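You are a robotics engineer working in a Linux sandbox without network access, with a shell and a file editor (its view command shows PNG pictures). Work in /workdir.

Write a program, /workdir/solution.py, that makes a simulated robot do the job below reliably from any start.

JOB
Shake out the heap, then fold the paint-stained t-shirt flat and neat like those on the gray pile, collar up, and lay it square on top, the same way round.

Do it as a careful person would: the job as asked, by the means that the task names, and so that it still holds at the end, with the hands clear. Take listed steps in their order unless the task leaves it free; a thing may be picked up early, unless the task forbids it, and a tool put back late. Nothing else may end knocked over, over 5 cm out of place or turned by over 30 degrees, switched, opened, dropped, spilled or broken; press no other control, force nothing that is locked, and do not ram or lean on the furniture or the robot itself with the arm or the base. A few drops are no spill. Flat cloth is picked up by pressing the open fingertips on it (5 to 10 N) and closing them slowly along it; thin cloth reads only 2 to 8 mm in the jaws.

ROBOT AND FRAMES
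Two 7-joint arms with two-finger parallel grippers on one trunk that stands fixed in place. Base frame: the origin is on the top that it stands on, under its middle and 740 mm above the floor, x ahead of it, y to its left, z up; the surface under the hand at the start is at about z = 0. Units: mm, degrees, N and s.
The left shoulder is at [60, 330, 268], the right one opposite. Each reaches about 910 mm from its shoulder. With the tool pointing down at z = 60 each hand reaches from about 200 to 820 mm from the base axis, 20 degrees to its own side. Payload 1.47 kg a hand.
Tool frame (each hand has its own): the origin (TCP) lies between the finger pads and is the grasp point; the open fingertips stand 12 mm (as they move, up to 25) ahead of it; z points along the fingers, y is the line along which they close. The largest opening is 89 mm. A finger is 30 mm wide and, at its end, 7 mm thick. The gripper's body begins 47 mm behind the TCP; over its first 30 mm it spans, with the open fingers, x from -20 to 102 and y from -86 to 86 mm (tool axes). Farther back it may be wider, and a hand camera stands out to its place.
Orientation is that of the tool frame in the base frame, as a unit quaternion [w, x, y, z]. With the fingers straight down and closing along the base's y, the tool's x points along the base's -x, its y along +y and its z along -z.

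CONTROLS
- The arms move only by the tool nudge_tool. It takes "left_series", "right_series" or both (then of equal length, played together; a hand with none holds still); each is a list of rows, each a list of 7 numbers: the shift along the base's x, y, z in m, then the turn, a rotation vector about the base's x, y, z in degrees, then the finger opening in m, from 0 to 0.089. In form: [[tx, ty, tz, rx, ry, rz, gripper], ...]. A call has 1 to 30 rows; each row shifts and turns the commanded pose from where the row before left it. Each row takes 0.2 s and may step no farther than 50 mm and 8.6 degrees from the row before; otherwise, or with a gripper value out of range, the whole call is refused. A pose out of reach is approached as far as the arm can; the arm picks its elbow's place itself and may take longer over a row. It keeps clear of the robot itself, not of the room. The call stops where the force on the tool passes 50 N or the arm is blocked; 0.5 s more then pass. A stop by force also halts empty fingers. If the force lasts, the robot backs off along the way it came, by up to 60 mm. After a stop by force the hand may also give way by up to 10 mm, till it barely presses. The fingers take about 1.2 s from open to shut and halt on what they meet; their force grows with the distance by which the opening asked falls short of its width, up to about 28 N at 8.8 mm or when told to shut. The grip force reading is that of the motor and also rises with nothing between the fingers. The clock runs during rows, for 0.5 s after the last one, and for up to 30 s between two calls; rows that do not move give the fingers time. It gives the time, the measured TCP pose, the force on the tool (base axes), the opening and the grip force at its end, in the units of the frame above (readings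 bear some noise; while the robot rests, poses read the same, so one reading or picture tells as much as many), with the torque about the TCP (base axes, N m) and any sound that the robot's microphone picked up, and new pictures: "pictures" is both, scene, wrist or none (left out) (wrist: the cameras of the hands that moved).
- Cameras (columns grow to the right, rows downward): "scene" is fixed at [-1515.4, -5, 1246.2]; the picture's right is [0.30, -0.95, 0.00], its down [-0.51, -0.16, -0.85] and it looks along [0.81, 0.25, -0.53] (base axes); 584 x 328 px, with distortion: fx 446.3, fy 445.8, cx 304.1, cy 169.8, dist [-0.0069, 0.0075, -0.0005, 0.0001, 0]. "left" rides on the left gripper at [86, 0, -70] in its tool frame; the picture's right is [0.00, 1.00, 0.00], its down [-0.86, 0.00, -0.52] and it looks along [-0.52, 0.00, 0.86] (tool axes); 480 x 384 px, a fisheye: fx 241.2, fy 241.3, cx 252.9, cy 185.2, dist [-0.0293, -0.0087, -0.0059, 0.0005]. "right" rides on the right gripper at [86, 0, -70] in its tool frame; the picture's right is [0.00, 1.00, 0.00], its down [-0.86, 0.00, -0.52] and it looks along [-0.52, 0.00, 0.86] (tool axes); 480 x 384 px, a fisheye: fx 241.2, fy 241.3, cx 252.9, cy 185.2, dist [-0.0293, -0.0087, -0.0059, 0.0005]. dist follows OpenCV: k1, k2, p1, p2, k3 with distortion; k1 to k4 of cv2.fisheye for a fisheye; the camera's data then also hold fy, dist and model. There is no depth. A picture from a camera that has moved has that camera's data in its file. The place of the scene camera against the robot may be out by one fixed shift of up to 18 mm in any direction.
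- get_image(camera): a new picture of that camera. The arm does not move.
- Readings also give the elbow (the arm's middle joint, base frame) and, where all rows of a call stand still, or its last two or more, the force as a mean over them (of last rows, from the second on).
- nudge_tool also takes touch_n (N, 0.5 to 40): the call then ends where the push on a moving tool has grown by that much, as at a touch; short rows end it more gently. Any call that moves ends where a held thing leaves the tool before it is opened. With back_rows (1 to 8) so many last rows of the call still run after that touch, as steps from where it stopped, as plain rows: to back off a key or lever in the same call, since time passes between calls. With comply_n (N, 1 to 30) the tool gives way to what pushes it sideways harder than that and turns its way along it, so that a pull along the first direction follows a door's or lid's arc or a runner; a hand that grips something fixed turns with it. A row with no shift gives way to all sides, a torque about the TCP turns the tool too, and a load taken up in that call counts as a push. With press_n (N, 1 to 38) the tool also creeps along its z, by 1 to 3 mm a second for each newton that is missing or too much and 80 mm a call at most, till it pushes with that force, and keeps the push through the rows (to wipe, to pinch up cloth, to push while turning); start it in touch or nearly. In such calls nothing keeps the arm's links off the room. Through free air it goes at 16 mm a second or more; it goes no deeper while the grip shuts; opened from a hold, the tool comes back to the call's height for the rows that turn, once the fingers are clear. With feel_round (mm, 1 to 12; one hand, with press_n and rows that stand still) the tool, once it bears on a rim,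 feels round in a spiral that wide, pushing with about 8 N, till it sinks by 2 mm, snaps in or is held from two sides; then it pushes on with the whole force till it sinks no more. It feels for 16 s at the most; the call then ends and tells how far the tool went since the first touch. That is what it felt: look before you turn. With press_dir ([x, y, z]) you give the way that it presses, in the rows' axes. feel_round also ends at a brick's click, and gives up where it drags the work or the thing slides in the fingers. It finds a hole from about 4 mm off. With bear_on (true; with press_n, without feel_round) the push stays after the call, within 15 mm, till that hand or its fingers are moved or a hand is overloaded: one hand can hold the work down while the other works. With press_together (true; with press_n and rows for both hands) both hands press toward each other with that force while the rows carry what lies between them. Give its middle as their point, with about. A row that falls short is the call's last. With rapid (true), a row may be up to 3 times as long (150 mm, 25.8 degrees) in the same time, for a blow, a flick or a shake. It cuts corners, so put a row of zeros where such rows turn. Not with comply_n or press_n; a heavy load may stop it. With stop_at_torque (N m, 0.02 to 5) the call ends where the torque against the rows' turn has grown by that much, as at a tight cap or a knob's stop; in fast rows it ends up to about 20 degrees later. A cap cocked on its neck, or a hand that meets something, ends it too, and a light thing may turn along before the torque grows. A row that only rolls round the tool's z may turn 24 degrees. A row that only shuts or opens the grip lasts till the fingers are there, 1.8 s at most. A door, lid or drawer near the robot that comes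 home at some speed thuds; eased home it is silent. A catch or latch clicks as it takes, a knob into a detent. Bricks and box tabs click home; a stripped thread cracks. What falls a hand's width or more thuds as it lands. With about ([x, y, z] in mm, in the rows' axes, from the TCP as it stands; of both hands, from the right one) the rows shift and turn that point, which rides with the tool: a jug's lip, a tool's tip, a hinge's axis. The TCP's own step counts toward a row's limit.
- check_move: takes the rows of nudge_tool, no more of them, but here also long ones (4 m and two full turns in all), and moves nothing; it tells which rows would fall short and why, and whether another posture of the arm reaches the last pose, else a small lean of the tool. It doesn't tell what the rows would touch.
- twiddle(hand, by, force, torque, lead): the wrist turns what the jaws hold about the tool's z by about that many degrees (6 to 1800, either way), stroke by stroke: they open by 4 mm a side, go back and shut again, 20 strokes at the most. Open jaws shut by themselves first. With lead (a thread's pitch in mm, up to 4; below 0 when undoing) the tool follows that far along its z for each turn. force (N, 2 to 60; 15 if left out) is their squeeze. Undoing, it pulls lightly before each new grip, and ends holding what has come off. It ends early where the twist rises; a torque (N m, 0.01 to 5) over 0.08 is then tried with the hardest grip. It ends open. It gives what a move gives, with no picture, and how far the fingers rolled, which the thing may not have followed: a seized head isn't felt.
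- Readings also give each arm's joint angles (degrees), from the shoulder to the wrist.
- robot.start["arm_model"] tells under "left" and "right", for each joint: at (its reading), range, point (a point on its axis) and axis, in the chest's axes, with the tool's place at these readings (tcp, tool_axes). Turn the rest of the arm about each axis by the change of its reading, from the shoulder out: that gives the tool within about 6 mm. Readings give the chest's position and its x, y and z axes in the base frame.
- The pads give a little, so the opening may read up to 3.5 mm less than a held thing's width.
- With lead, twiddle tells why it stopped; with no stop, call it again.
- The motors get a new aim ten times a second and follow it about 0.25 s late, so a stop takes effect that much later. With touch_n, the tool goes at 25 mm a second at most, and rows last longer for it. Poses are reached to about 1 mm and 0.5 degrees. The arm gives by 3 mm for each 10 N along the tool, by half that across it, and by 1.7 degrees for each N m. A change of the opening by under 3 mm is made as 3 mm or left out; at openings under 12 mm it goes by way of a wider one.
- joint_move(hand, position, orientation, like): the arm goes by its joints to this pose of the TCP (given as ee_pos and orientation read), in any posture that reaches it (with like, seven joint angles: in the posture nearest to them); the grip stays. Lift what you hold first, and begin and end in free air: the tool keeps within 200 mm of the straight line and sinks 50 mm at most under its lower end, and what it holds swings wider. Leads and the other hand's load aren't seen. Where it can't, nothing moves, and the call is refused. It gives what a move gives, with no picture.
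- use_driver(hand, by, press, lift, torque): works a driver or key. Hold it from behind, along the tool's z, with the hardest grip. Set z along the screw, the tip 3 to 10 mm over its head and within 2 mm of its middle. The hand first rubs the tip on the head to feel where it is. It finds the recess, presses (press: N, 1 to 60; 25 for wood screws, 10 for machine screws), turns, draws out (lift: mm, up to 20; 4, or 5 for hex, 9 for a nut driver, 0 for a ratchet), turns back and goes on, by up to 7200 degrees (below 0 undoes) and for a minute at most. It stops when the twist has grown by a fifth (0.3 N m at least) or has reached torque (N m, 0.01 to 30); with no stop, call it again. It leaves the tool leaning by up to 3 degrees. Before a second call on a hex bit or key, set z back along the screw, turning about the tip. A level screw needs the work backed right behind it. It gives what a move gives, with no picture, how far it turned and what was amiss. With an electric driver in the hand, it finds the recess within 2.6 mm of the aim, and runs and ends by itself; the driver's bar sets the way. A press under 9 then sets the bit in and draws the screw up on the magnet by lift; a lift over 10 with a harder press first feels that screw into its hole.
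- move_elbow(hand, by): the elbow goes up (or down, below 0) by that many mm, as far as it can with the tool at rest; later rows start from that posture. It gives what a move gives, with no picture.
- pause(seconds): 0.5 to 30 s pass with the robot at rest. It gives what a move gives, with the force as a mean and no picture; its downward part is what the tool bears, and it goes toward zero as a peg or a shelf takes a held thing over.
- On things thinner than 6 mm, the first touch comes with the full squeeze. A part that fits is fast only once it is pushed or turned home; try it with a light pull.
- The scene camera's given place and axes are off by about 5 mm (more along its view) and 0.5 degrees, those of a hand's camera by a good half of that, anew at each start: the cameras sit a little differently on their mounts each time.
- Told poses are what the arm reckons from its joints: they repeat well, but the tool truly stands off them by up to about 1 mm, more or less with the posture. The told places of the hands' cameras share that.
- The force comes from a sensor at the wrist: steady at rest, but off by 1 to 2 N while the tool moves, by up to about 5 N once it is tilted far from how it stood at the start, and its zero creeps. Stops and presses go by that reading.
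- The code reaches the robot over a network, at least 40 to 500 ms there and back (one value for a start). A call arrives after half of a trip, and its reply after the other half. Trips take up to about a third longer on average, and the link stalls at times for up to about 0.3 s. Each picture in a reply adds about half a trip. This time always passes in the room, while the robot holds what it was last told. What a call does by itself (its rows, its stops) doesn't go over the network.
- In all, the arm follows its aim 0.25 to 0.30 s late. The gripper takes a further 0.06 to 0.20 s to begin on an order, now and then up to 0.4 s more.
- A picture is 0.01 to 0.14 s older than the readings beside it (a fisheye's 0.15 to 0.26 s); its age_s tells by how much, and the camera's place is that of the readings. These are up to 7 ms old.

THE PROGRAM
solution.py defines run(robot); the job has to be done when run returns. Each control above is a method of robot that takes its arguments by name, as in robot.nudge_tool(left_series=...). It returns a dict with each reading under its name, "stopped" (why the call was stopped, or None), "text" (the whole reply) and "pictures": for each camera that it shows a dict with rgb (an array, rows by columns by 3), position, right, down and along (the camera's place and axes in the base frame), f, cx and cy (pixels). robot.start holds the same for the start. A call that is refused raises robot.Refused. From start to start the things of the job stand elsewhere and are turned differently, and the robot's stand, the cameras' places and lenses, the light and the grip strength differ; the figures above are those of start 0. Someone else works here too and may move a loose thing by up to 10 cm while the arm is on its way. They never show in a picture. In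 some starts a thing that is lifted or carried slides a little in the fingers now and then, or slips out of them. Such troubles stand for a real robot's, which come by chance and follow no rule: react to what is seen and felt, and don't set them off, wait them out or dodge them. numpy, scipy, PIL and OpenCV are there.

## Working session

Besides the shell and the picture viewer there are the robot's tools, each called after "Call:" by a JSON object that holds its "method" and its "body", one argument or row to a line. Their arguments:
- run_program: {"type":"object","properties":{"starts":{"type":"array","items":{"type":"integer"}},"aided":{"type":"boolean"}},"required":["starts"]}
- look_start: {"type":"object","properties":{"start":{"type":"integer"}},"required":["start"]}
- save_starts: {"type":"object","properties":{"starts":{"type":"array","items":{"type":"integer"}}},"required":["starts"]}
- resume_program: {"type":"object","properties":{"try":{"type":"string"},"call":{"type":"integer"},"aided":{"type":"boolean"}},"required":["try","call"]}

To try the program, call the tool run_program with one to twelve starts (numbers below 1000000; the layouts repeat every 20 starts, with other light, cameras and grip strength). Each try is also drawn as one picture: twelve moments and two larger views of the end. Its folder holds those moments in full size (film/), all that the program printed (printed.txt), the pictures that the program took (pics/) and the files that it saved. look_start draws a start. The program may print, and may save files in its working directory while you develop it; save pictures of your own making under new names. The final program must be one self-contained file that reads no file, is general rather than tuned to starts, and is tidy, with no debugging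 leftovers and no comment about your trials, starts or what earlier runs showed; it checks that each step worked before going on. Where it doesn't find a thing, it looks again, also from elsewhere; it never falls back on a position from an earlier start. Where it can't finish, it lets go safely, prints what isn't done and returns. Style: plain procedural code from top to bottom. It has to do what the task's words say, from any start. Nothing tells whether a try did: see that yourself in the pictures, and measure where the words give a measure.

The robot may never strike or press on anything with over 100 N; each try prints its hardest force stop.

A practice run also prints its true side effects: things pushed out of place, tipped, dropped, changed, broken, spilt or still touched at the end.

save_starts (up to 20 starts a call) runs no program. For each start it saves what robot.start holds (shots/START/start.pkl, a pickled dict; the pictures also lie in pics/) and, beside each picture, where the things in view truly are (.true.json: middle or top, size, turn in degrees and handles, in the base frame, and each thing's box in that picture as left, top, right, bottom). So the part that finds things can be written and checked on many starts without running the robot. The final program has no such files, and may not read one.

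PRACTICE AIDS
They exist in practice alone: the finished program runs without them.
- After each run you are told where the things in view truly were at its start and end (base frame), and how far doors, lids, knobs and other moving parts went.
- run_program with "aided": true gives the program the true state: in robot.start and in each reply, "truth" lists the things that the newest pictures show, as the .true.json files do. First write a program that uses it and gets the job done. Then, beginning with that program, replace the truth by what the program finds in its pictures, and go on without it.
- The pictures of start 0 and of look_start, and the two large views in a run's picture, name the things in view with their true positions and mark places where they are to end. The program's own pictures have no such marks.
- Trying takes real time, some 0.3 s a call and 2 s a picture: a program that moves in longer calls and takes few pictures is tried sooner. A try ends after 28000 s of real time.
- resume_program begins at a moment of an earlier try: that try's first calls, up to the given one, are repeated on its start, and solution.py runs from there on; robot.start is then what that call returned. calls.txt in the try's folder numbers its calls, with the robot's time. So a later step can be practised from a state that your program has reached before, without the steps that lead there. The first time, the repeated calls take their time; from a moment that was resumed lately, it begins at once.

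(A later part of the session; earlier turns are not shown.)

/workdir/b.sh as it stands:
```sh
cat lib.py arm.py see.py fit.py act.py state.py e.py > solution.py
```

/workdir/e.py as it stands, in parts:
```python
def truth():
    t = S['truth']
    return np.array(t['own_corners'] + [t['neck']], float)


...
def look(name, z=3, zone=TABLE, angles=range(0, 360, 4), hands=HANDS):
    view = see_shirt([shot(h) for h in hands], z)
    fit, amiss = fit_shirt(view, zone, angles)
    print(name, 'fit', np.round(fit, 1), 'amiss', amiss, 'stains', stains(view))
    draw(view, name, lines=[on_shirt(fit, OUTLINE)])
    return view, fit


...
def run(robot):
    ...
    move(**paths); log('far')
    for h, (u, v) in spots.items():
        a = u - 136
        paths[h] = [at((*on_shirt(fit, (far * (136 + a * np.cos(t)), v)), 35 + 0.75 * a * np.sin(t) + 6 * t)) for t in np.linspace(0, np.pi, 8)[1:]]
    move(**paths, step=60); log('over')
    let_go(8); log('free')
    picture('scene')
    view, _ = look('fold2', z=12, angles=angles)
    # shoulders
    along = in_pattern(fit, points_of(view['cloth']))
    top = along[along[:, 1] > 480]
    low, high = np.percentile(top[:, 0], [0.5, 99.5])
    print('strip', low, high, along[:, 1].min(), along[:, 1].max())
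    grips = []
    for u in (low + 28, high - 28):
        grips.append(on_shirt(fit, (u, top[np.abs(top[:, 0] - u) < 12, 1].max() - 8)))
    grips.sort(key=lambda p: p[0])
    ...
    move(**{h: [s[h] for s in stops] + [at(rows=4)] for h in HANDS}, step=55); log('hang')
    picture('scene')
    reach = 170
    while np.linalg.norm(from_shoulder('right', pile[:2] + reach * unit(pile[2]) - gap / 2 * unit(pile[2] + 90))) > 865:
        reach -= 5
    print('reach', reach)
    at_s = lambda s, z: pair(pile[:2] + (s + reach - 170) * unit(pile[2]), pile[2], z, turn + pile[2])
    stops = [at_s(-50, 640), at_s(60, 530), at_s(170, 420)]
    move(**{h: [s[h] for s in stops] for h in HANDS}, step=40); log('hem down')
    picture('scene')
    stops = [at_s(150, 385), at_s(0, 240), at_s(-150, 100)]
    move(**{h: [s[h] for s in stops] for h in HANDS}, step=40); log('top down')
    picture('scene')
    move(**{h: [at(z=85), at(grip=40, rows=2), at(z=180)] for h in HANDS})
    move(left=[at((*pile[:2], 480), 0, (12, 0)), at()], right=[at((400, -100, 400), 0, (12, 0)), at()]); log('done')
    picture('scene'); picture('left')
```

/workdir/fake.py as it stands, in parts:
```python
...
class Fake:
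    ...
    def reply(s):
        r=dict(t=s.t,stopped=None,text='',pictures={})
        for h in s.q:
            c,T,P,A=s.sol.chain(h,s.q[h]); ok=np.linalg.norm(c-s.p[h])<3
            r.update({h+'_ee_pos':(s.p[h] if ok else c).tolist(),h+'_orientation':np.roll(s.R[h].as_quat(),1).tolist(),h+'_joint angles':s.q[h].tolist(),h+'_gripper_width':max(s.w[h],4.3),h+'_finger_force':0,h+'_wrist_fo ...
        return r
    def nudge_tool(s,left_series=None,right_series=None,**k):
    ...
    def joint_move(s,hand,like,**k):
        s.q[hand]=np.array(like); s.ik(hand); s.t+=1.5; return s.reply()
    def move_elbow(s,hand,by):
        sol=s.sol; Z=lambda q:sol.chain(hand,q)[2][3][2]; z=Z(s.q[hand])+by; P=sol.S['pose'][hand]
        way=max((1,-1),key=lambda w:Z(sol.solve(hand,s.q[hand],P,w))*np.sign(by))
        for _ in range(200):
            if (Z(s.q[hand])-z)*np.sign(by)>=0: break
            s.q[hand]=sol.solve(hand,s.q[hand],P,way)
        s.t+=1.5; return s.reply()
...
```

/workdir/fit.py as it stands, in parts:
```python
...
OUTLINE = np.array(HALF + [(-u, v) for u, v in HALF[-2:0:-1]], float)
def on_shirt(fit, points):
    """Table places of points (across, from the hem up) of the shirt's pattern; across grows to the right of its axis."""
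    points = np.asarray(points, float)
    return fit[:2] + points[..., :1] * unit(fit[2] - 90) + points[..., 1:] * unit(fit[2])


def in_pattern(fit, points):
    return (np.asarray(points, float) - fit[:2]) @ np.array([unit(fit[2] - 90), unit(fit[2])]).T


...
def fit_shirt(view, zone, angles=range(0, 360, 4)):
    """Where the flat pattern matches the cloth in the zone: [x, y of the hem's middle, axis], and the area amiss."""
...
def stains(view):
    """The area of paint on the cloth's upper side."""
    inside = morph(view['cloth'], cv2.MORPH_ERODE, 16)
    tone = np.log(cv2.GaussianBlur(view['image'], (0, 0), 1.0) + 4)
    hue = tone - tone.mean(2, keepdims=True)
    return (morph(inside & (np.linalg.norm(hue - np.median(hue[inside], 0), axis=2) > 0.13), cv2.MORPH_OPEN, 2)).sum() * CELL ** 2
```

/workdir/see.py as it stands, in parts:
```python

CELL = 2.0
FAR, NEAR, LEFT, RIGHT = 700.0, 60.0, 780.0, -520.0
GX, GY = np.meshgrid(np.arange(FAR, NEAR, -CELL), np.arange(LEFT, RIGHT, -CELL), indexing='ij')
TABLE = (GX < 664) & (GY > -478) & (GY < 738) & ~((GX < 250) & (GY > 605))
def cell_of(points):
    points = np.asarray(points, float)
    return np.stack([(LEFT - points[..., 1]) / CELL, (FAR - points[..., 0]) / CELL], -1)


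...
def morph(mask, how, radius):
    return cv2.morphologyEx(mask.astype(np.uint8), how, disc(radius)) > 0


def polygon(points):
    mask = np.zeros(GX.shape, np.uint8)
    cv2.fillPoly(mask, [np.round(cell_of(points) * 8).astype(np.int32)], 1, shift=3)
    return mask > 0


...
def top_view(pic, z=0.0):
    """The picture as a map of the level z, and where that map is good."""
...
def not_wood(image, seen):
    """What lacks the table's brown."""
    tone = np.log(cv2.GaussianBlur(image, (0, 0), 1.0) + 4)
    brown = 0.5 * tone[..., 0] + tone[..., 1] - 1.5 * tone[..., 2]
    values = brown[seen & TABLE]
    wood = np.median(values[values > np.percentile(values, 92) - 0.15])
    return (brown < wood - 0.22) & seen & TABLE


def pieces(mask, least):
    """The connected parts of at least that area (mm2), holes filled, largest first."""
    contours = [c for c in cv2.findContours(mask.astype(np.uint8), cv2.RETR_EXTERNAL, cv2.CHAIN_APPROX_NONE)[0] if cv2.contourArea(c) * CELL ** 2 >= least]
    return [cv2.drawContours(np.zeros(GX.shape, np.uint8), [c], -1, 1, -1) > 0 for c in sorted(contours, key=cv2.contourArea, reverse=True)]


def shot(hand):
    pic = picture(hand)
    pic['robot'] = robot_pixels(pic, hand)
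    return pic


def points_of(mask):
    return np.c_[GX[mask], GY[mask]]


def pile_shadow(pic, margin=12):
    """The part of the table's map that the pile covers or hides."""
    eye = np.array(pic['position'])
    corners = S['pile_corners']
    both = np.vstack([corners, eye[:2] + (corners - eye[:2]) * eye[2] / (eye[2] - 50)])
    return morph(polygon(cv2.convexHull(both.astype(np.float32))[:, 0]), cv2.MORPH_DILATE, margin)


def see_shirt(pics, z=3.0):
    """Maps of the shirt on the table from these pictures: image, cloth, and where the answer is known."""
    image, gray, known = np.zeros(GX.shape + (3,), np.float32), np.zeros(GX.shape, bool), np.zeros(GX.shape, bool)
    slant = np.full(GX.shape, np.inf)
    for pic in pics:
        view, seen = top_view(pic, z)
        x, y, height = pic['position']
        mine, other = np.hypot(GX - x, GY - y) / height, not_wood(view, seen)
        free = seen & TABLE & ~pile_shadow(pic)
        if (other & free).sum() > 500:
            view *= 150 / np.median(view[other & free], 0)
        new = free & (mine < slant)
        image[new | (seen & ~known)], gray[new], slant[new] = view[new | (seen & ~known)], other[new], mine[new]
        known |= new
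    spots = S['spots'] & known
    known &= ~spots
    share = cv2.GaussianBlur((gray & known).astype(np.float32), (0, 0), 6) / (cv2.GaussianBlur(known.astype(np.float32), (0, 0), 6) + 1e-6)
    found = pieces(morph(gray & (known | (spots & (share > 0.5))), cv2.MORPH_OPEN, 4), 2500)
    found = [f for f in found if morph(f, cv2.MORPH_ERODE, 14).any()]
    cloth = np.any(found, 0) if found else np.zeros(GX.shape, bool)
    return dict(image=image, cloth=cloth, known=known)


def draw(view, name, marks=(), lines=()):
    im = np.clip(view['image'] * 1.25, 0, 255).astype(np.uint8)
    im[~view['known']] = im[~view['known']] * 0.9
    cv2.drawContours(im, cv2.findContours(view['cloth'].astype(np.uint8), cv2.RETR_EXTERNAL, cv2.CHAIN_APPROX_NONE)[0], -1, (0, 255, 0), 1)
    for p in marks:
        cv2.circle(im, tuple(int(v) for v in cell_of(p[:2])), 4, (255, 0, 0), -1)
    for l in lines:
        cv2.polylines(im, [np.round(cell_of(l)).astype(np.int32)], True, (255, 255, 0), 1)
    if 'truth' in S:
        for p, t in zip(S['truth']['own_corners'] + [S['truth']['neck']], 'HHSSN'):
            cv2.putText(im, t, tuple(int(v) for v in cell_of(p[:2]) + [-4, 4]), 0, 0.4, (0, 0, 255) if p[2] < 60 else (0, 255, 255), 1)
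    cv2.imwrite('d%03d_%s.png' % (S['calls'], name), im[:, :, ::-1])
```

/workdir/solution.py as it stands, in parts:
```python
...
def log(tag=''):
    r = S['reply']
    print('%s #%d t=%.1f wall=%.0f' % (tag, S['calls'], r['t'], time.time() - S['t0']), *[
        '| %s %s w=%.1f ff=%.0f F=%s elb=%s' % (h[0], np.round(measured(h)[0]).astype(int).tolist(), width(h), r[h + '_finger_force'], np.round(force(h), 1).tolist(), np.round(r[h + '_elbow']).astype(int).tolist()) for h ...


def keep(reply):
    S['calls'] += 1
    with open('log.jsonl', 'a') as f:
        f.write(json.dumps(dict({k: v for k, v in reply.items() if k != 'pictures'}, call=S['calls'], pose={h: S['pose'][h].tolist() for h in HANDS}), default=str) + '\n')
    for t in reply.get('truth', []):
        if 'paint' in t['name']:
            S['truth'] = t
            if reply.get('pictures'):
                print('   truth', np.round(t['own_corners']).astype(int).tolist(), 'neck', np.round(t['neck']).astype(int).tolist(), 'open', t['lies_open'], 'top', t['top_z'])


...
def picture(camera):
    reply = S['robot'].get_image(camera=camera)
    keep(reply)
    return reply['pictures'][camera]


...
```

View /workdir/v/m.png

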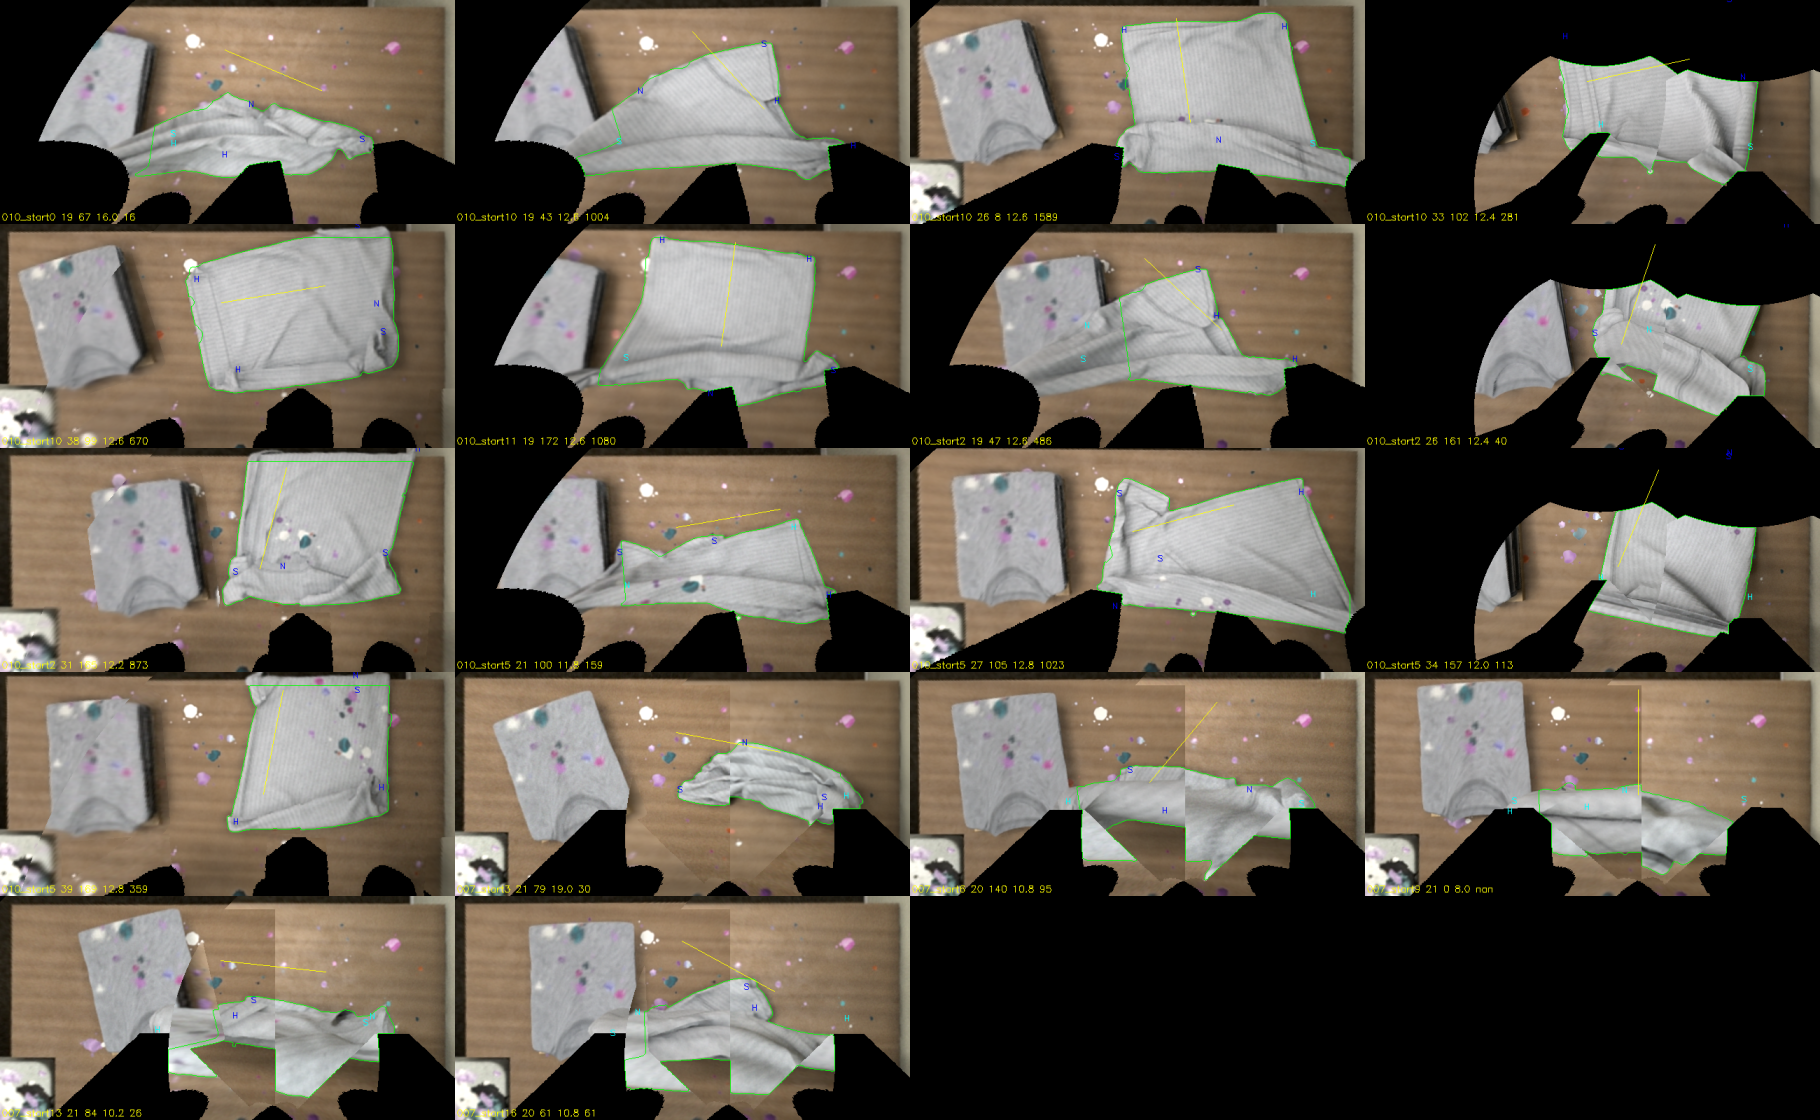

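```bash
cd /workdir; mkdir -p old; cp lib.py arm.py see.py fit.py act.py e.py fake.py old/; cat > lib.py <<'E'
"""Shake out the t-shirt, fold it and lay it on the pile.

A pose is [x, y, z of the fingertips, heading of the hand camera's side, lean toward x, lean toward y, grip].
A fit is the place of the flat shirt: [x, y of the hem's middle, bearing from hem to collar].
"""
import cv2
import numpy as np
from scipy.optimize import least_squares
from scipy.spatial.transform import Rotation as Rot

HANDS = ('left', 'right')
OTHER = {'left': 'right', 'right': 'left'}
SIDE = {'left': 1.0, 'right': -1.0}
SHOULDER = {hand: np.array([60.0, 330 * SIDE[hand], 268]) for hand in HANDS}
WALL = -500.0
MAST = np.array([[48.0, 0, 0], [-190, 0, 830]])
LEANS = np.array(sorted(((x, y) for x in np.arange(-100, 101, 2.5) for y in np.arange(-100, 101, 2.5)), key=np.linalg.norm))
S = {}


class Trouble(Exception):
    """A step did not work."""


# ---------------------------------------------------------------- poses

def unit(degrees):
    return np.array([np.cos(np.radians(degrees)), np.sin(np.radians(degrees))])


def bearing(vector):
    return float(np.degrees(np.arctan2(vector[1], vector[0])))


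def wrap(degrees, period=360.0):
    return (degrees + period / 2) % period - period / 2


def handy(hand, place):
    """The heading at which the wrist is in the middle of its range."""
    return bearing(np.asarray(place[:2]) - SHOULDER[hand][:2])


def tip(opening):
    """How far the fingertips stand ahead of the TCP."""
    return float(np.interp(opening, [0, 30, 50, 70, 89], [25, 24.5, 22, 18, 12]))


def turn_of(pose):
    return Rot.from_rotvec([pose[5], -pose[4], 0], degrees=True) * Rot.from_euler('zx', [-pose[3], 180], degrees=True)


def tcp_of(pose):
    return pose[:3] - turn_of(pose).apply([0, 0, tip(pose[6])])


def lean_for(hand, place, wanted=(0, 0)):
    """The lean nearest to the wanted one at which the arm is neither stretched nor cramped."""
    leans = LEANS + wanted
    size = np.radians(np.linalg.norm(leans, axis=1, keepdims=True))
    axes = np.hstack([np.radians(leans) * np.sinc(size / np.pi), -np.cos(size)])
    wrist = np.asarray(place) - SHOULDER[hand] - 272 * axes
    aside = wrist - axes * (wrist * axes).sum(1, keepdims=True)
    wrist -= 76 * aside / (np.linalg.norm(aside, axis=1, keepdims=True) + 1e-9)
    span, out = np.linalg.norm(wrist, axis=1), wrist[:, :2] @ unit(handy(hand, place))
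    amiss = np.maximum.reduce([span - 575, 175 - span, 120 - out])
    return leans[np.argmax(amiss <= max(0, amiss.min() + 4))]


def measured(hand):
    w, x, y, z = S['reply'][hand + '_orientation']
    return np.array(S['reply'][hand + '_ee_pos'], float), Rot.from_quat([x, y, z, w])


def joints(hand):
    return np.array(S['reply'][hand + '_joint angles'], float)


def width(hand):
    return S['reply'][hand + '_gripper_width']


def holds(hand):
    return S['pose'][hand][6] == 0 and width(hand) > 0.8


def take_readings(hand):
    """Let the measured pose be the commanded one."""
    place, turn = S['aim'][hand] = measured(hand)
    pose, z = S['pose'][hand], turn.apply([0, 0, 1])
    lean = np.degrees(np.arccos(np.clip(-z[2], -1, 1))) * unit(bearing(z))
    heading = bearing((Rot.from_rotvec([-lean[1], lean[0], 0], degrees=True) * turn).apply([1, 0, 0]))
    pose[:6] = [*place + tip(pose[6]) * z, pose[3] + wrap(heading - pose[3]), *lean]


def begin(robot):
    S.update(robot=robot, reply=robot.start, pose={}, aim={}, chest=np.array(robot.start['chest position'], float))
    S['arms'] = {h: {k: np.array(v, float) for k, v in robot.start['arm_model'][h].items()} for h in HANDS}
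    for hand in HANDS:
        S['arms'][hand]['axis'] /= np.linalg.norm(S['arms'][hand]['axis'], axis=1, keepdims=True)
        heading = handy(hand, measured(hand)[0]) + SIDE[hand] * joints(hand)[6]
        S['pose'][hand] = np.array([0, 0, 0, heading, 0, 0, 0 if width(hand) < 20 else width(hand)], float)
        take_readings(hand)
    dbg_begin(robot)  #D


E
cat > arm.py <<'E'
# ---------------------------------------------------------------- keeping the elbows off the wall and the mast

def chain(hand, q):
    """Tool place and axes, and each joint's point and axis, at the joint angles q."""
    model = S['arms'][hand]
    turn, shift, points, axes = np.eye(3), S['chest'].copy(), [], []
    for point, axis, angle in zip(model['point'], model['axis'], np.radians(q - model['at'])):
        points.append(turn @ point + shift)
        axes.append(turn @ axis)
        own = cv2.Rodrigues(axis * angle)[0]
        shift = shift + turn @ (point - own @ point)
        turn = turn @ own
    return turn @ model['tcp'] + shift, turn @ model['tool_axes'].T, np.array(points), np.array(axes)


def solve(hand, q, pose, drift=0.0, rounds=2):
    """The least change of q that reaches the pose; drift swings the elbow round the line from shoulder to wrist."""
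    low, high = S['arms'][hand]['range'].T
    goal, aim = tcp_of(pose), turn_of(pose).as_matrix()
    for k in range(rounds):
        place, turn, points, axes = chain(hand, q)
        error = np.r_[goal - place, 300 * cv2.Rodrigues(aim @ turn.T)[0].ravel()]
        error *= min(1, 90 / (np.linalg.norm(error) + 1e-9))
        jacobian = np.vstack([np.cross(axes, place - points).T, 300 * axes.T])
        change = np.degrees(jacobian.T @ np.linalg.solve(jacobian @ jacobian.T + 400 * np.eye(6), error))
        if drift and k == 0:
            idle = np.linalg.svd(jacobian)[2][-1]
            swing = idle[:3] @ np.cross(axes[:3], points[3] - points[:3])
            change += drift * idle * -np.sign(swing @ np.cross(points[4] - points[0], points[3] - points[0]))
        q = np.clip(q + change, low, high)
    return q


def clearance(hand, q):
    """How far an arm's elbow, forearm and wrist stay from the wall and the mast."""
    _, _, points, axes = chain(hand, q)
    bulge = points[3] + 115 * SIDE[hand] * axes[3]
    beads = np.array([bulge, bulge + 0.4 * (points[4] - bulge), points[3], (points[3] + points[4]) / 2, points[4]])
    radii = np.array([35, 40, 60, 55, 85])
    along = (MAST[1] - MAST[0]) / np.linalg.norm(MAST[1] - MAST[0])
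    return min((beads[:, 1] - radii - WALL).min(), (np.linalg.norm(np.cross(beads - MAST[0], along), axis=1) - radii - 25).min())


def least_clearance(hand, q, poses):
    gap = np.inf
    for pose in poses[1:]:
        q = solve(hand, q, pose)
        gap = min(gap, clearance(hand, q))
    return gap


def keep_clear(hand, poses):
    """Swing the elbow aside first if these poses would bring the arm near the wall or the mast."""
    start = joints(hand)
    gap, postures = least_clearance(hand, start, poses), [start]
    if gap > 15:
        return
    before = gap  #D
    ways = {1: [start], -1: [start]}
    for _ in range(9):
        for way, line in ways.items():
            line.append(solve(hand, solve(hand, line[-1], poses[0], 7 * way), poses[0], 7 * way, 3))
            new = min(least_clearance(hand, line[-1], poses), clearance(hand, line[-1]))
            if new > gap + 3:
                gap, postures = new, line[:]
        if gap > 38:
            break
    if gap < 15: print('   TIGHT', hand, np.round([before, gap]), np.round(poses[0]), np.round(poses[-1]))  #D
    if gap < -10:
        raise Trouble('the %s arm has no room' % hand)
    if len(postures) > 1:
        rises = np.diff([chain(hand, q)[2][3][2] for q in postures])
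        if (rises > 3).all() or (rises < -3).all():
            S['reply'] = S['robot'].move_elbow(hand=hand, by=float(rises.sum()))
        else:
            place, turn = S['aim'][hand]
            S['reply'] = S['robot'].joint_move(hand=hand, position=place.tolist(), orientation=np.roll(turn.as_quat(), 1).tolist(), like=postures[-1].tolist())
        dbg_keep(S['reply'])  #D
        print('   swivel', hand, len(postures) - 1, np.round([before, gap]), np.round(rises), 'err', np.abs(joints(hand) - postures[-1]).max().round())  #D


# ---------------------------------------------------------------- moving

def at(place=None, heading=None, lean=None, grip=None, z=None, rows=1):
    """A waypoint. What is left out stays, but at a new place the hand stands upright if it can."""
    x, y, height = (None,) * 3 if place is None else (*place, None)[:3]
    if lean is None:
        lean = (None, None) if place is None else (0, 0)
    return np.array([x, y, height if z is None else z, heading, *lean, grip], float), rows


def poses_along(paths, step):
    """The pose after each row for hands that go through their waypoints side by side."""
    poses = {hand: [S['pose'][hand]] for hand in paths}
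    for k in range(max(map(len, paths.values()))):
        goals, rows = {}, 1
        for hand, path in paths.items():
            (given, least), here = path[k] if k < len(path) else at(), poses[hand][-1]
            goal = goals[hand] = np.where(np.isnan(given), here, given)
            if not np.isnan(given[:6]).all():
                goal[3] = np.clip(goal[3], handy(hand, goal) - 160, handy(hand, goal) + 160)
                goal[4:6] = lean_for(hand, goal[:3], goal[4:6])
            rows = max(rows, least, int(np.ceil(max(np.linalg.norm(goal[:3] - here[:3]) / step, np.linalg.norm(goal[3:6] - here[3:6]) / 14))))
        for hand in paths:
            poses[hand] += list(np.linspace(poses[hand][-1], goals[hand], rows + 1)[1:])
    return poses


def row_to(hand, pose):
    place, turn = S['aim'][hand]
    shift, spin = tcp_of(pose) - place, (turn_of(pose) * turn.inv()).as_rotvec(degrees=True)
    shift *= min(1, 149.5 / (np.linalg.norm(shift) + 1e-9))
    spin *= min(1, 25.6 / (np.linalg.norm(spin) + 1e-9))
    if np.linalg.norm(shift) < 0.02 and np.linalg.norm(spin) < 0.01:
        shift, spin = np.zeros(3), np.zeros(3)
    S['pose'][hand], S['aim'][hand] = pose.copy(), (place + shift, Rot.from_rotvec(spin, degrees=True) * turn)
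    return [*map(float, shift / 1000), *map(float, spin), float(np.clip(pose[6], 0, 89)) / 1000]


def move(paths, step=80.0):
    """Take the hands through their waypoints, at most step mm in a row."""
    poses = poses_along(paths, step)
    for hand in paths:
        keep_clear(hand, poses[hand])
    for first in range(1, len(poses[hand]), 30):
        grips = {h: S['pose'][h][6] for h in paths}
        series = {h + '_series': [row_to(h, pose) for pose in poses[h][first:first + 30]] for h in paths}
        reply = S['reply'] = S['robot'].nudge_tool(rapid=True, **series)
        dbg_keep(reply)  #D
        if reply['stopped'] or 'out of reach' in reply['text']:
            dbg_off()  #D
            for h in paths:
                S['pose'][h][6] = width(h) if width(h) > 20 or grips[h] else 0
                take_readings(h)
            raise Trouble(reply['stopped'] or 'a hand fell short')


def move_holding(paths, step=80.0):
    move(paths, step)
    if not all(holds(hand) for hand in paths):
        raise Trouble('the shirt slipped out')


def both(*pairs):
    """Paths for both hands from (left, right) pairs of waypoints."""
    return {hand: [pair[k] for pair in pairs] for k, hand in enumerate(HANDS)}


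def shake(hands, stroke, times):
    paths = {}
    for hand in hands:
        place, lean = S['pose'][hand][:3], S['pose'][hand][4:6]
        paths[hand] = [at(place + stroke, lean=lean), at(), at(place, lean=lean), at()] * times + [at()]
    move_holding(paths, 145)


def fingers_at(point, level, heading, lean, opening):
    """A waypoint at which the fingers' lowest edge is at that level."""
    axes = turn_of([0, 0, 0, heading, *lean]).as_matrix()
    return at((*point, level + 13 * abs(axes[2, 0]) + (opening / 2 + 3) * abs(axes[2, 1])), heading, lean, opening)


def pinch_path(hand, point, heading, opening=60.0, level=0.0, outward=(0, 0), lean=(0, 0), above=120.0):
    """Press the open fingertips on the cloth and close them along it. With outward, the inner finger stays at the point."""
    lean = lean_for(hand, (*point, level + 5), lean)

    def fingers(gap, height=0.0):
        return fingers_at(point + np.multiply(outward, gap / 2), level + height, heading, lean, gap)
    return [fingers(opening, h) for h in (above, 30, 8, 0, 0)] + [fingers(gap) for gap in np.linspace(opening, 0, 6)[1:]] + [at()]


def release_path(hand, level, away):
    """Let go of an edge that has been set down, and leave upward and along away, so that it falls that way."""
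    place, heading, lean = S['pose'][hand][:2], S['pose'][hand][3], S['pose'][hand][4:6]
    steps = [(6, 0, 12), (12, 0, 24), (18, 0, 36), (18, 0, 36), (40, 14, 36), (60, 110, 36)]
    return [fingers_at(place + shift * np.asarray(away), level + rise, heading, lean, gap) for shift, rise, gap in steps]


E
python - <<'E'
s=open('/workdir/see.py').read()
s=s.replace("\n\nCELL = 2.0","# ---------------------------------------------------------------- seeing\n\nCELL = 2.0",1)
s=s[:s.index('def draw(')]
s=s.replace("""    pic = picture(hand)
    pic['robot']""","""    reply = S['robot'].get_image(camera=hand)
    dbg_keep(reply)  #D
    pic = reply['pictures'][hand]
    pic['robot']""")
s=s.replace("corners = S['pile_corners']\n    both =","corners = box_corners(S['pile'])\n    spread =").replace("convexHull(both.","convexHull(spread.")
s=s.replace("np.percentile(values, 92)","np.percentile(values, 96)")
s=s.replace("def pile_shadow","""def box_corners(box):
    \"\"\"Corners of a box [x, y, bearing, length, width].\"\"\"
    return box[:2] + np.array([[1, 1], [1, -1], [-1, -1], [-1, 1]]) * box[3:] / 2 @ np.array([unit(box[2]), unit(box[2] + 90)])


def find_pile(pic):
    \"\"\"The box round the pile's top, its bearing pointing away from the robot.\"\"\"
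    view, seen = top_view(pic, PILE_TOP)
    for piece in pieces(morph(not_wood(view, seen), cv2.MORPH_OPEN, 36), 70000):
        corners = cv2.boxPoints(cv2.minAreaRect(points_of(piece).astype(np.float32))).astype(float)
        short, long = sorted([corners[1] - corners[0], corners[2] - corners[1]], key=np.linalg.norm)
        box = np.array([*corners.mean(0), wrap(bearing(long), 180), np.linalg.norm(long), np.linalg.norm(short)])
        if 320 < box[3] < 420 and 250 < box[4] < 330:
            return box
    return None


def pile_shadow""")
s=s.replace("(eye[2] - 50)","(eye[2] - PILE_TOP)").replace("CELL = 2.0\n","CELL = 2.0\nPILE_TOP = 48.0\n")
s+='''def look(hands=HANDS, z=3.0):
    return see_shirt([shot(hand) for hand in hands], z)


def ribs(view, zone):
    """The bearing of the knit's ribs, which run from hem to collar; None where the cloth is too crumpled to show them."""
    inside = morph(view['cloth'] & zone, cv2.MORPH_ERODE, 10).astype(np.float32)
    tone = np.log(view['image'].sum(2) + 12)
    fine = np.clip(tone - cv2.GaussianBlur(tone, (0, 0), 2.5), -0.02, 0.02) * cv2.GaussianBlur(inside, (0, 0), 2)
    power = cv2.GaussianBlur(np.fft.fftshift(np.abs(np.fft.fft2(fine, (768, 768))) ** 2).astype(np.float32), (0, 0), 2)
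    across, waves = unit(np.arange(180.0)), 768 * CELL / np.arange(10, 16, 0.2)
    polar = cv2.remap(power, np.float32(384 + np.outer(across[0], waves)), np.float32(384 - np.outer(across[1], waves)), cv2.INTER_LINEAR)
    strength = (polar / (np.median(polar, 0) + 1e-9)).max(1)
    print('   ribs', strength.argmax(), round(float(strength.max())))  #D
    return float(strength.argmax()) if strength.max() > 60 else None


'''
open('/workdir/see.py','w').write(s)
f=open('/workdir/fit.py').read().lstrip('\n')
open('/workdir/fit.py','w').write("# ---------------------------------------------------------------- the shirt's pattern\n\n"+f+"\n\n")
E
cat > job.py <<'E'
# ---------------------------------------------------------------- shaking out

STAND = {'left': (430, 130, 480), 'right': (430, -270, 480)}


def stand_at(place, heading=0.0):
    """Waypoints to a place from which the hand's camera overlooks the table."""
    return [at(place, heading, 12 * unit(heading), 60), at()]


def first_look():
    """Find the pile, and the paint spots on the table, which are not to be taken for cloth."""
    for place in ((400, 330, 490), (400, 470, 560), (330, 250, 560)):
        move({'left': stand_at(place), 'right': stand_at((400, -100, 490))})
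        pic = shot('left')
        S['pile'] = find_pile(pic)
        if S['pile'] is not None:
            break
    else:
        raise Trouble('the pile was not found')
    print('pile', np.round(S['pile']))  #D
    spots, large = np.zeros(GX.shape, bool), np.zeros(GX.shape, bool)
    for pic in (pic, shot('right')):
        gray = not_wood(*top_view(pic)) & ~pile_shadow(pic, 4)
        spots |= gray
        for piece in pieces(gray, 4000):
            large |= piece
    S['spots'] = morph(spots & ~morph(large, cv2.MORPH_DILATE, 10), cv2.MORPH_DILATE, 6)


def within_reach(hand):
    """Where on the table that hand can pinch, however it is turned."""
    near_pile = morph(polygon(box_corners(S['pile'])), cv2.MORPH_DILATE, 45)
    roomy = (np.hypot(GX - 60, np.abs(GY) - 330) > 200) & (GX > 190) & (GX < 636) & (GY > -365)
    return (np.hypot(GX - 60, GY - SHOULDER[hand][1]) < 825) & roomy & TABLE & ~near_pile


def tip_of(hand, cloth, direction, inset):
    """The point nearest to the cloth's farthest tip that the hand can pinch, and a heading for that."""
    points, good = points_of(morph(cloth, cv2.MORPH_OPEN, 6)), points_of(morph(cloth, cv2.MORPH_ERODE, 8) & within_reach(hand))
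    if not len(good):
        raise Trouble('no cloth within reach of the %s hand' % hand)
    end = points[np.argmax(points @ unit(direction))]
    along = bearing(end - points[np.linalg.norm(points - end, axis=1) < 60].mean(0))
    point = good[np.argmin(np.linalg.norm(good - end + inset * unit(along), axis=1))]
    off = wrap(along - handy(hand, point), 180)
    upright = np.linalg.norm(lean_for(hand, (*point, 0))) < 15
    return point, handy(hand, point) + upright * np.sign(off) * max(0, abs(off) - 35)


def pinch_tip(hand, direction, zone=TABLE, z=8.0):
    """Pinch the tip of the shirt that lies farthest in that direction; the hand starts where it overlooks it."""
    stand = S['pose'][hand].copy()
    for attempt in range(3):
        view = look([hand], z)
        point, heading = tip_of(hand, view['cloth'] & zone, direction, 22 + 10 * attempt)
        dbg_draw(view, 'tip', [point])  #D
        move({hand: pinch_path(hand, point, heading, level=-attempt, above=160)})
        dbg_log('pinched')  #D
        if holds(hand):
            return
        move({hand: [at(grip=60, rows=2), at(z=160)] + stand_at(stand[:3], stand[3])})
    raise Trouble('the %s hand gets no hold' % hand)


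def hang_and_shake(hand):
    heading, y = -35 * SIDE[hand], 60 * SIDE[hand]
    move_holding({hand: [at(z=130), at((440, y, 540), heading), at((460, y, 830))]})
    shake([hand], (0, -60, -80), 2)


def take_two_tips():
    """Hang the shirt from any point, then from its lowest tip, and take the tip that is lowest then with the other hand."""
    move({'left': stand_at((400, 250, 490)), 'right': stand_at((400, -140, 490))})
    cloth = look(z=20)['cloth']
    if not cloth.any():
        raise Trouble('the shirt was not found')
    hand = max(HANDS, key=lambda h: (cloth & within_reach(h)).sum() * (3 if h == 'left' else 1))
    if hand == 'left':
        move({'left': stand_at((400, 100, 490)), 'right': [at((500, -350, 620), 0, (40, 0))]})
    else:
        move({'left': stand_at((400, 350, 480))})
    pinch_tip(hand, 0, z=20)
    hang_and_shake(hand)
    move_holding({hand: [at((460, -270, 230), handy(hand, (460, -270))), at((450, -300, 90))]})
    if hand == 'left':
        move({'left': [at(grip=60, rows=2), at(z=200), at((420, 50, 380)), at((400, 330, 480), 0)], 'right': [at()] * 3 + stand_at((430, -160, 480))})
    else:
        move({'right': [at(grip=60, rows=2), at(z=200)] + stand_at((430, -160, 480))})
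    pinch_tip('right', 90)
    hang_and_shake('right')
    move({'right': [at((480, -340, 430), 0), at(z=345)], 'left': [at()] + stand_at((400, 100, 490), -20)})
    pinch_tip('left', 90)


def gap_between():
    return np.linalg.norm(S['pose']['left'][:3] - S['pose']['right'][:3])


def spread_and_shake():
    """Lift the shirt with both hands, draw it taut between them and shake it."""
    gap = max(gap_between() - 10, 220)

    def pair(x, z):
        return at((x, gap - 370, z), 90), at((x, -370, z), 90)
    rise = tuple(at(z=max(S['pose'][hand][2], 120)) for hand in HANDS) if gap < 300 else (at(), at())
    move_holding(both(rise, pair(540, 480), pair(600, 680), (at(), at())))
    slack, pull = S['reply']['right_wrist_force'][1], 0.0
    while pull < 1.6 and gap < 700:
        gap += 45 if pull < 0.6 else 20
        move_holding({'left': [pair(600, 680)[0]]})
        pull = S['reply']['right_wrist_force'][1] - slack
        dbg_log('gap %.0f pull %.1f' % (gap, pull))  #D
    gap -= 5 * max(0, pull - 1.6)
    move_holding({'left': [pair(600, 680)[0]]})
    shake(HANDS, (0, 0, -100), 2)
    dbg_scene()  #D


def lay_across():
    """Draw the hanging shirt over the table toward the robot, still holding it."""
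    y = S['pose']['left'][1]
    pairs = [(at((x, y, z), lean=(lean, 0)), at((x + more, -370, z), lean=(lean, 0))) for x, z, more, lean in ((690, 450, 0, 0), (300, 240, 30, 10))]
    move_holding(both(*pairs, (at(), at())), 65)
    return look()


def draw_in(view):
    """Raise the hands till the shirt's far end is well on the table."""
    for _ in range(3):
        far = GX[view['cloth']].max(initial=0)
        if far < 640:
            break
        rise = 100 if far > 655 else 50
        move_holding({hand: [at(z=S['pose'][hand][2] + rise), at()] for hand in HANDS}, 50)
        view = look()
    return view


def take_far_corner(hand, direction):
    """One hand lets go and takes a corner at the shirt's far end, while the other keeps its hold."""
    stand = stand_at((450, -20, 480), -15) if hand == 'left' else stand_at((450, -110, 480), 10)
    move({hand: [at(z=150), at(grip=60, rows=2), at(z=260)] + stand, OTHER[hand]: [at(z=150)]})
    pinch_tip(hand, direction, GX > 380, 3.0)


def shake_out():
    """Go from corner to corner till the left hand has a sleeve, and the right one the hem on that side."""
    take_two_tips()
    turns = []
    for _ in range(7):
        spread_and_shake()
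        narrow = gap_between() < 545
        view = lay_sideways(gap_between()) if narrow else lay_across()
        axis = ribs(view, GX > 400)
        if narrow and axis is not None and abs(axis - 105) < 25:
            zone = across(layout()) > 90
            (fit, amiss), (_, reverse) = (fit_shirt(view, zone, axis + turn + np.arange(-6, 7, 3)) for turn in (0, 180))
            print('   held fit', np.round(fit), amiss, reverse)  #D
            dbg_draw(view, 'held', lines=[on_shirt(fit, OUTLINE)])  #D
            if amiss < min(8000, reverse):
                return view
        dbg_draw(view, 'laid')  #D
        draw_in(view)
        if axis is not None and abs(wrap(axis - 20 * narrow, 180)) < 27:
            turns.append(('right', 50))
        else:
            turns.append(('right', 0) if turns[-2:] == [('left', 0)] * 2 else ('left', 0))
        print('   turn', turns[-1])  #D
        take_far_corner(*turns[-1])
    raise Trouble('the shirt does not open out')


# ---------------------------------------------------------------- folding

HEM, SLEEVE = np.array([196.0, 26]), np.array([285.0, 482])
STEP = SLEEVE[0] - HEM[0]
FOLD = 141.0


def layout():
    """Where the shirt is folded: between the wall and the pile, the collar toward the pile."""
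    return np.array([420.0, np.clip(box_corners(S['pile'])[1:3, 1].mean() - 645, -445, -390), 102])


def across(fit):
    """For each cell of the map, how far it lies beyond the shirt's middle line."""
    return in_pattern(fit, np.dstack([GX, GY]))[..., 0]


def side_pair(fit, gap, u, z, slope, lean=0.0):
    """Waypoints for the hands that hold one side: the hem at u across and z high, the sleeve further along the cloth's slope."""
    du, dz = STEP * unit(slope)
    sleeve, hem = on_shirt(fit, [(u + du, HEM[1] + np.sqrt(max(gap, 150) ** 2 - STEP ** 2)), (u, HEM[1])])
    lean = lean * unit(fit[2] - 90)
    return at((*sleeve, z + dz), fit[2], lean), at((*hem, z), fit[2], lean + off_the_wall(fit, hem))


def off_the_wall(fit, place):
    return -np.interp(place[1], [-450, -370], [20, 0]) * unit(fit[2])


def lay_sideways(gap):
    """Draw the shirt, which hangs from one side, over the table's far edge toward the robot, still holding it."""
    fit = layout()
    outside = np.array([725, fit[1] + 30, 90])
    pairs = [side_pair(outside, gap, 0, 540, 90), side_pair(outside, gap, 0, 380, 90), side_pair(fit, gap, 130, 290, 105), side_pair(fit, gap, -75, 205, 112, 10)]
    move_holding(both(*pairs, (at(), at())), 55)
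    return look()


def fold_over(fit, gap, line, start):
    """Carry the held side over a line along the shirt, from the slope start on; set it down and stand back."""
    side = np.sign(line)
    flap = HEM[0] - abs(line)
    pairs = []
    for angle in np.arange(start, 181, 30):
        share = angle / 180
        u, z = line + side * (flap * unit(angle)[0] + 8 * share), 0.85 * flap * unit(angle)[1] + 8 + 10 * share
        pairs.append(side_pair(fit, gap, u, z, angle if side > 0 else 180 - angle, side * 30 * share ** 2))
    move_holding(both(*pairs), 40)
    dbg_log('folded')  #D
    away = -side * unit(fit[2] - 90)
    move({hand: release_path(hand, 10, away) + stand_at(STAND[hand]) for hand in HANDS})


def look_flat():
    """The shirt as it lies with its near side folded, and the fit of the rest."""
    view = look()
    axis = ribs(view, GX > 350)
    fit, amiss = fit_shirt(view, across(layout()) > -40, np.arange(-8, 9, 4) + (layout()[2] if axis is None else axis))
    print('   flat fit', np.round(fit), amiss, 'stains', stains(view))  #D
    dbg_draw(view, 'flat', lines=[on_shirt(fit, OUTLINE)])  #D
    if amiss > 15000 or abs(fit[2] - layout()[2]) > 25:
        raise Trouble('the shirt does not lie flat')
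    return view, fit


def pinch_far_side(fit):
    """Pinch the far sleeve and the far corner of the hem; the fit is returned as it was last seen."""
    for attempt in range(3):
        outward, paths = unit(fit[2] - 90), {}
        for hand, point in zip(HANDS, on_shirt(fit, [SLEEVE, HEM])):
            if point[0] > 640:
                raise Trouble('the shirt lies too far out')
            paths[hand] = pinch_path(hand, point, fit[2], min(55, 668 - point[0]), -1 - attempt, outward, off_the_wall(fit, point))
        move(paths)
        dbg_log('far side')  #D
        if all(map(holds, HANDS)):
            return fit
        move({hand: release_path(hand, 3, outward) + stand_at(STAND[hand]) for hand in HANDS})
        fit = look_flat()[1]
    raise Trouble('no hold on the far side')


def near_edge(view, fit):
    """How far across the near fold lies, in slices from hem to shoulder."""
    u, v = in_pattern(fit, points_of(view['cloth'])).T
    return np.array([u[np.abs(v - middle) < 20].min(initial=0) for middle in np.linspace(60, 520, 8)])


def fold_sides(view):
    """Turn the shirt over till it lies on its face, folding the near side in as it is laid down; then fold the far side in."""
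    gap, fit, exact = gap_between(), layout(), False
    for _ in range(5):
        face_up = stains(view) > 300
        print('   stains held', stains(view))  #D
        fold_over(fit, gap, -FOLD, 90)
        view, fit = look_flat()
        dbg_scene()  #D
        edge = near_edge(view, fit)
        print('   edge', np.round(edge), 'exact', exact, 'face up', face_up)  #D
        fit = pinch_far_side(fit)
        gap = np.linalg.norm(SLEEVE - HEM)
        if exact and not face_up and np.abs(edge + FOLD).max() < 40:
            fold_over(fit, gap, np.median(edge) + 2 * FOLD, 30)
            return fit
        high = np.array([600, layout()[1] + 30, 90])
        move_holding(both(side_pair(fit, gap, 170, 100, 70), side_pair(high, gap, -60, 400, 90), side_pair(high, gap, 0, 620, 90)))
        shake(HANDS, (0, 0, -90), 1)
        dbg_scene()  #D
        view, exact = lay_sideways(gap), True
        fit, amiss = fit_shirt(view, across(layout()) > 90, layout()[2] + np.arange(-12, 13, 4))
        print('   held fit', np.round(fit), amiss, 'layout', layout())  #D
        dbg_draw(view, 'held', lines=[on_shirt(fit, OUTLINE)])  #D
        if amiss > 8000 or np.linalg.norm(on_shirt(fit, [SLEEVE, HEM]) - on_shirt(layout(), [SLEEVE, HEM]), axis=1).max() > 60:
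            fit, exact = layout(), False
    raise Trouble('the sides do not fold straight')


# ---------------------------------------------------------------- stacking

def pinch_shoulders(fit):
    """Pinch both shoulders of the folded strip through all layers; returns how much cloth is between the fingers and the hem."""
    for attempt in range(3):
        view = look(z=8)
        u, v = in_pattern(fit, points_of(view['cloth'])).T
        low, high = np.percentile(u[(v > 420) & (v < 550)], [0.5, 99.5])
        places = [(x, v[np.abs(u - x) < 12].max() - 32) for x in (low + 24, high - 24)]
        print('   strip', np.round([low, high, v.min(), v.max()]), np.round(places))  #D
        dbg_draw(view, 'strip', on_shirt(fit, places), [on_shirt(fit, OUTLINE)])  #D
        dbg_scene()  #D
        move({'left': stand_at((S['pile'][0] - 50, S['pile'][1], 490))})
        pile = find_pile(shot('left'))
        S['pile'] = S['pile'] if pile is None else pile
        print('   pile', pile)  #D
        move({hand: pinch_path(hand, point, fit[2] - 90, 46, -1 - attempt, unit(fit[2]), above=150) for hand, point in zip(HANDS, on_shirt(fit, places))})
        dbg_log('shoulders')  #D
        if all(map(holds, HANDS)):
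            return np.mean(places, 0)[1] - np.percentile(v, 0.5)
        move({hand: release_path(hand, 6, unit(fit[2])) + stand_at(STAND[hand]) for hand in HANDS})
    raise Trouble('no hold on the shoulders')


def stack(fit):
    """Lift the strip by its shoulders, lay its hem on the pile going outward, and the rest on top coming back."""
    hang = pinch_shoulders(fit)
    gap, pile = gap_between(), S['pile']
    middle = (S['pose']['left'][:2] + S['pose']['right'][:2]) / 2

    def pair(middle, axis, z, lean=0.0):
        return tuple(at((*middle + SIDE[hand] * gap / 2 * unit(axis + 90), z), axis - 90, lean * unit(axis)) for hand in HANDS)

    def on_pile(along, z, lean=0.0):
        while np.linalg.norm(pair(pile[:2] + along * unit(pile[2]), pile[2], z + PILE_TOP)[1][0][:3] - SHOULDER['right']) > 912:
            along -= 2
        return pair(pile[:2] + along * unit(pile[2]), pile[2], z + PILE_TOP, lean)
    length = 366.0
    top = length - 40
    hem = length / 2 - (hang - top - 10)
    back = -unit(fit[2])
    lift = [pair(middle + 25 * back, fit[2], 90), pair(middle + 150 * back + [70, 0], fit[2], 360), pair(middle + 260 * back + [110, 0], fit[2] - 15, hang + 50)]
    move_holding(both(*lift, pair(np.array([420.0, 60]), 45, hang + 90), on_pile(hem - 20, hang + 35), (at(rows=5), at())), 45)
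    dbg_log('hanging')  #D
    dbg_scene()  #D
    far = length / 2 - 25
    outward = [on_pile(along, hang - (along - hem) - 4) for along in np.linspace(hem, far, 4)]
    move_holding(both(*outward, on_pile(far, top - 25)), 30)
    dbg_log('hem down')  #D
    dbg_scene()  #D
    end = length / 2 - top
    move_holding(both(on_pile(60, top - 100), on_pile(end + 50, 85, 10), on_pile(end, 22, 25)), 35)
    dbg_log('top down')  #D
    dbg_scene()  #D
    move({hand: release_path(hand, PILE_TOP + 12, -0.6 * unit(pile[2])) for hand in HANDS})
    move({'left': [at((*pile[:2] + [0, 60], 300))] + stand_at((pile[0] - 50, pile[1], 490)), 'right': [at((380, 120, 300))] + stand_at(STAND['right'])})
    dbg_end()  #D


def put_down():
    """Whatever is held is set down on the middle of the table, and both hands stand back."""
    for _ in range(3):
        try:
            move({hand: [at(z=max(S['pose'][hand][2], 200))] for hand in HANDS}, 40)
            held = [hand for hand in HANDS if holds(hand)]
            if held:
                places = {hand: (380, -100 + SIDE[hand] * (110 if len(held) == 2 else 0)) for hand in held}
                paths = {hand: [at(z=500), at((*places[hand], 500), 0), at(z=100)] for hand in held}
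                move({hand: paths.get(hand, [at((430, 300 * SIDE[hand], 480), 0)]) for hand in HANDS}, 60)
            move({hand: [at(grip=60, rows=2), at(z=300)] + stand_at(STAND[hand]) for hand in HANDS})
            return
        except (Trouble, S['robot'].Refused):
            continue


def run(robot):
    begin(robot)
    first_look()
    for attempt in range(2):
        try:
            stack(fold_sides(shake_out()))
            return
        except (Trouble, robot.Refused) as trouble:
            print('Starting over:', trouble)
            dbg_scene()  #D
            if S['reply']['t'] > 130: return  #D
            put_down()
    print('Not done: the shirt is not folded on the pile.')
E
cat > dbg.py <<'E'


import time, json
_print = print


def print(*a, **k):
    with open('out.txt', 'a') as f:
        _print(*a, file=f)


def dbg_begin(robot):
    S.update(t0=time.time(), calls=-1)
    dbg_keep(robot.start)


def dbg_log(tag=''):
    r = S['reply']
    print('%s #%d t=%.1f wall=%.0f' % (tag, S['calls'], r['t'], time.time() - S['t0']), *[
        '| %s %s w=%.1f ff=%.0f F=%s' % (h[0], np.round(S['pose'][h][:3]).astype(int).tolist(), width(h), r[h + '_finger_force'], np.round(r[h + '_wrist_force'], 1).tolist()) for h in HANDS])


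def dbg_keep(reply):
    S['calls'] += 1
    with open('log.jsonl', 'a') as f:
        f.write(json.dumps(dict({k: v for k, v in reply.items() if k != 'pictures'}, call=S['calls'], shots=list(reply.get('pictures') or []), pose={h: S['pose'][h].tolist() for h in HANDS}), default=str) + '\n')
    for t in reply.get('truth', []):
        if 'paint' in t['name'] and reply.get('pictures'):
            new = np.array(t['own_corners'] + [t['neck']], float)
            if 'shown' not in S or np.abs(new - S['shown']).max() > 4:
                a, b, c = new[:3, :2]
                print('   truth #%d' % S['calls'], np.round(new).astype(int).tolist(), 'open', t['lies_open'], 'top', t['top_z'], 'up' if (b - a)[0] * (c - b)[1] > (b - a)[1] * (c - b)[0] else 'down')
            S['truth'], S['shown'] = t, new


def dbg_off():
    dbg_log('   OFF')
    print([l for l in S['reply']['text'].split('\n') if 'reach' in l or 'stop' in l])


def dbg_scene():
    dbg_keep(S['robot'].get_image(camera='scene'))


def dbg_end():
    dbg_log('done')
    dbg_scene()
    pic = shot('left')
    image, seen = top_view(pic, PILE_TOP + 10)
    dbg_draw(dict(image=image, known=seen, cloth=np.zeros(GX.shape, bool)), 'end', lines=[box_corners(S['pile'])])


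def dbg_draw(view, name, marks=(), lines=()):
    im = np.clip(view['image'] * 1.25, 0, 255).astype(np.uint8)
    cv2.drawContours(im, cv2.findContours(view['cloth'].astype(np.uint8), cv2.RETR_EXTERNAL, cv2.CHAIN_APPROX_NONE)[0], -1, (0, 255, 0), 1)
    for p in marks:
        cv2.circle(im, tuple(int(v) for v in cell_of(p[:2])), 4, (255, 0, 0), -1)
    for l in lines:
        cv2.polylines(im, [np.round(cell_of(l)).astype(np.int32)], True, (255, 255, 0), 1)
    if 'truth' in S:
        for p, t in zip(S['truth']['own_corners'] + [S['truth']['neck']], 'HHSSN'):
            cv2.putText(im, t, tuple(int(v) for v in cell_of(p[:2]) + [-4, 4]), 0, 0.4, (0, 0, 255) if p[2] < 60 else (0, 255, 255), 1)
    cv2.imwrite('d%03d_%s.png' % (S['calls'], name), im[:, :, ::-1])
E
echo 'cat lib.py arm.py see.py fit.py job.py dbg.py $1 > solution.py' > b.sh; sh b.sh; python -c "import solution"; cat fit.py | head -8
```

```text
# ---------------------------------------------------------------- the shirt's pattern

HALF = [(0, 0), (232, 0), (232, 405), (277, 381), (360, 492), (215, 565), (90, 600), (50, 585), (0, 580)]
OUTLINE = np.array(HALF + [(-u, v) for u, v in HALF[-2:0:-1]], float)


def on_shirt(fit, points):
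    """Table places of points (across, from the hem up) of the shirt's pattern; across grows to the right of its axis."""
```

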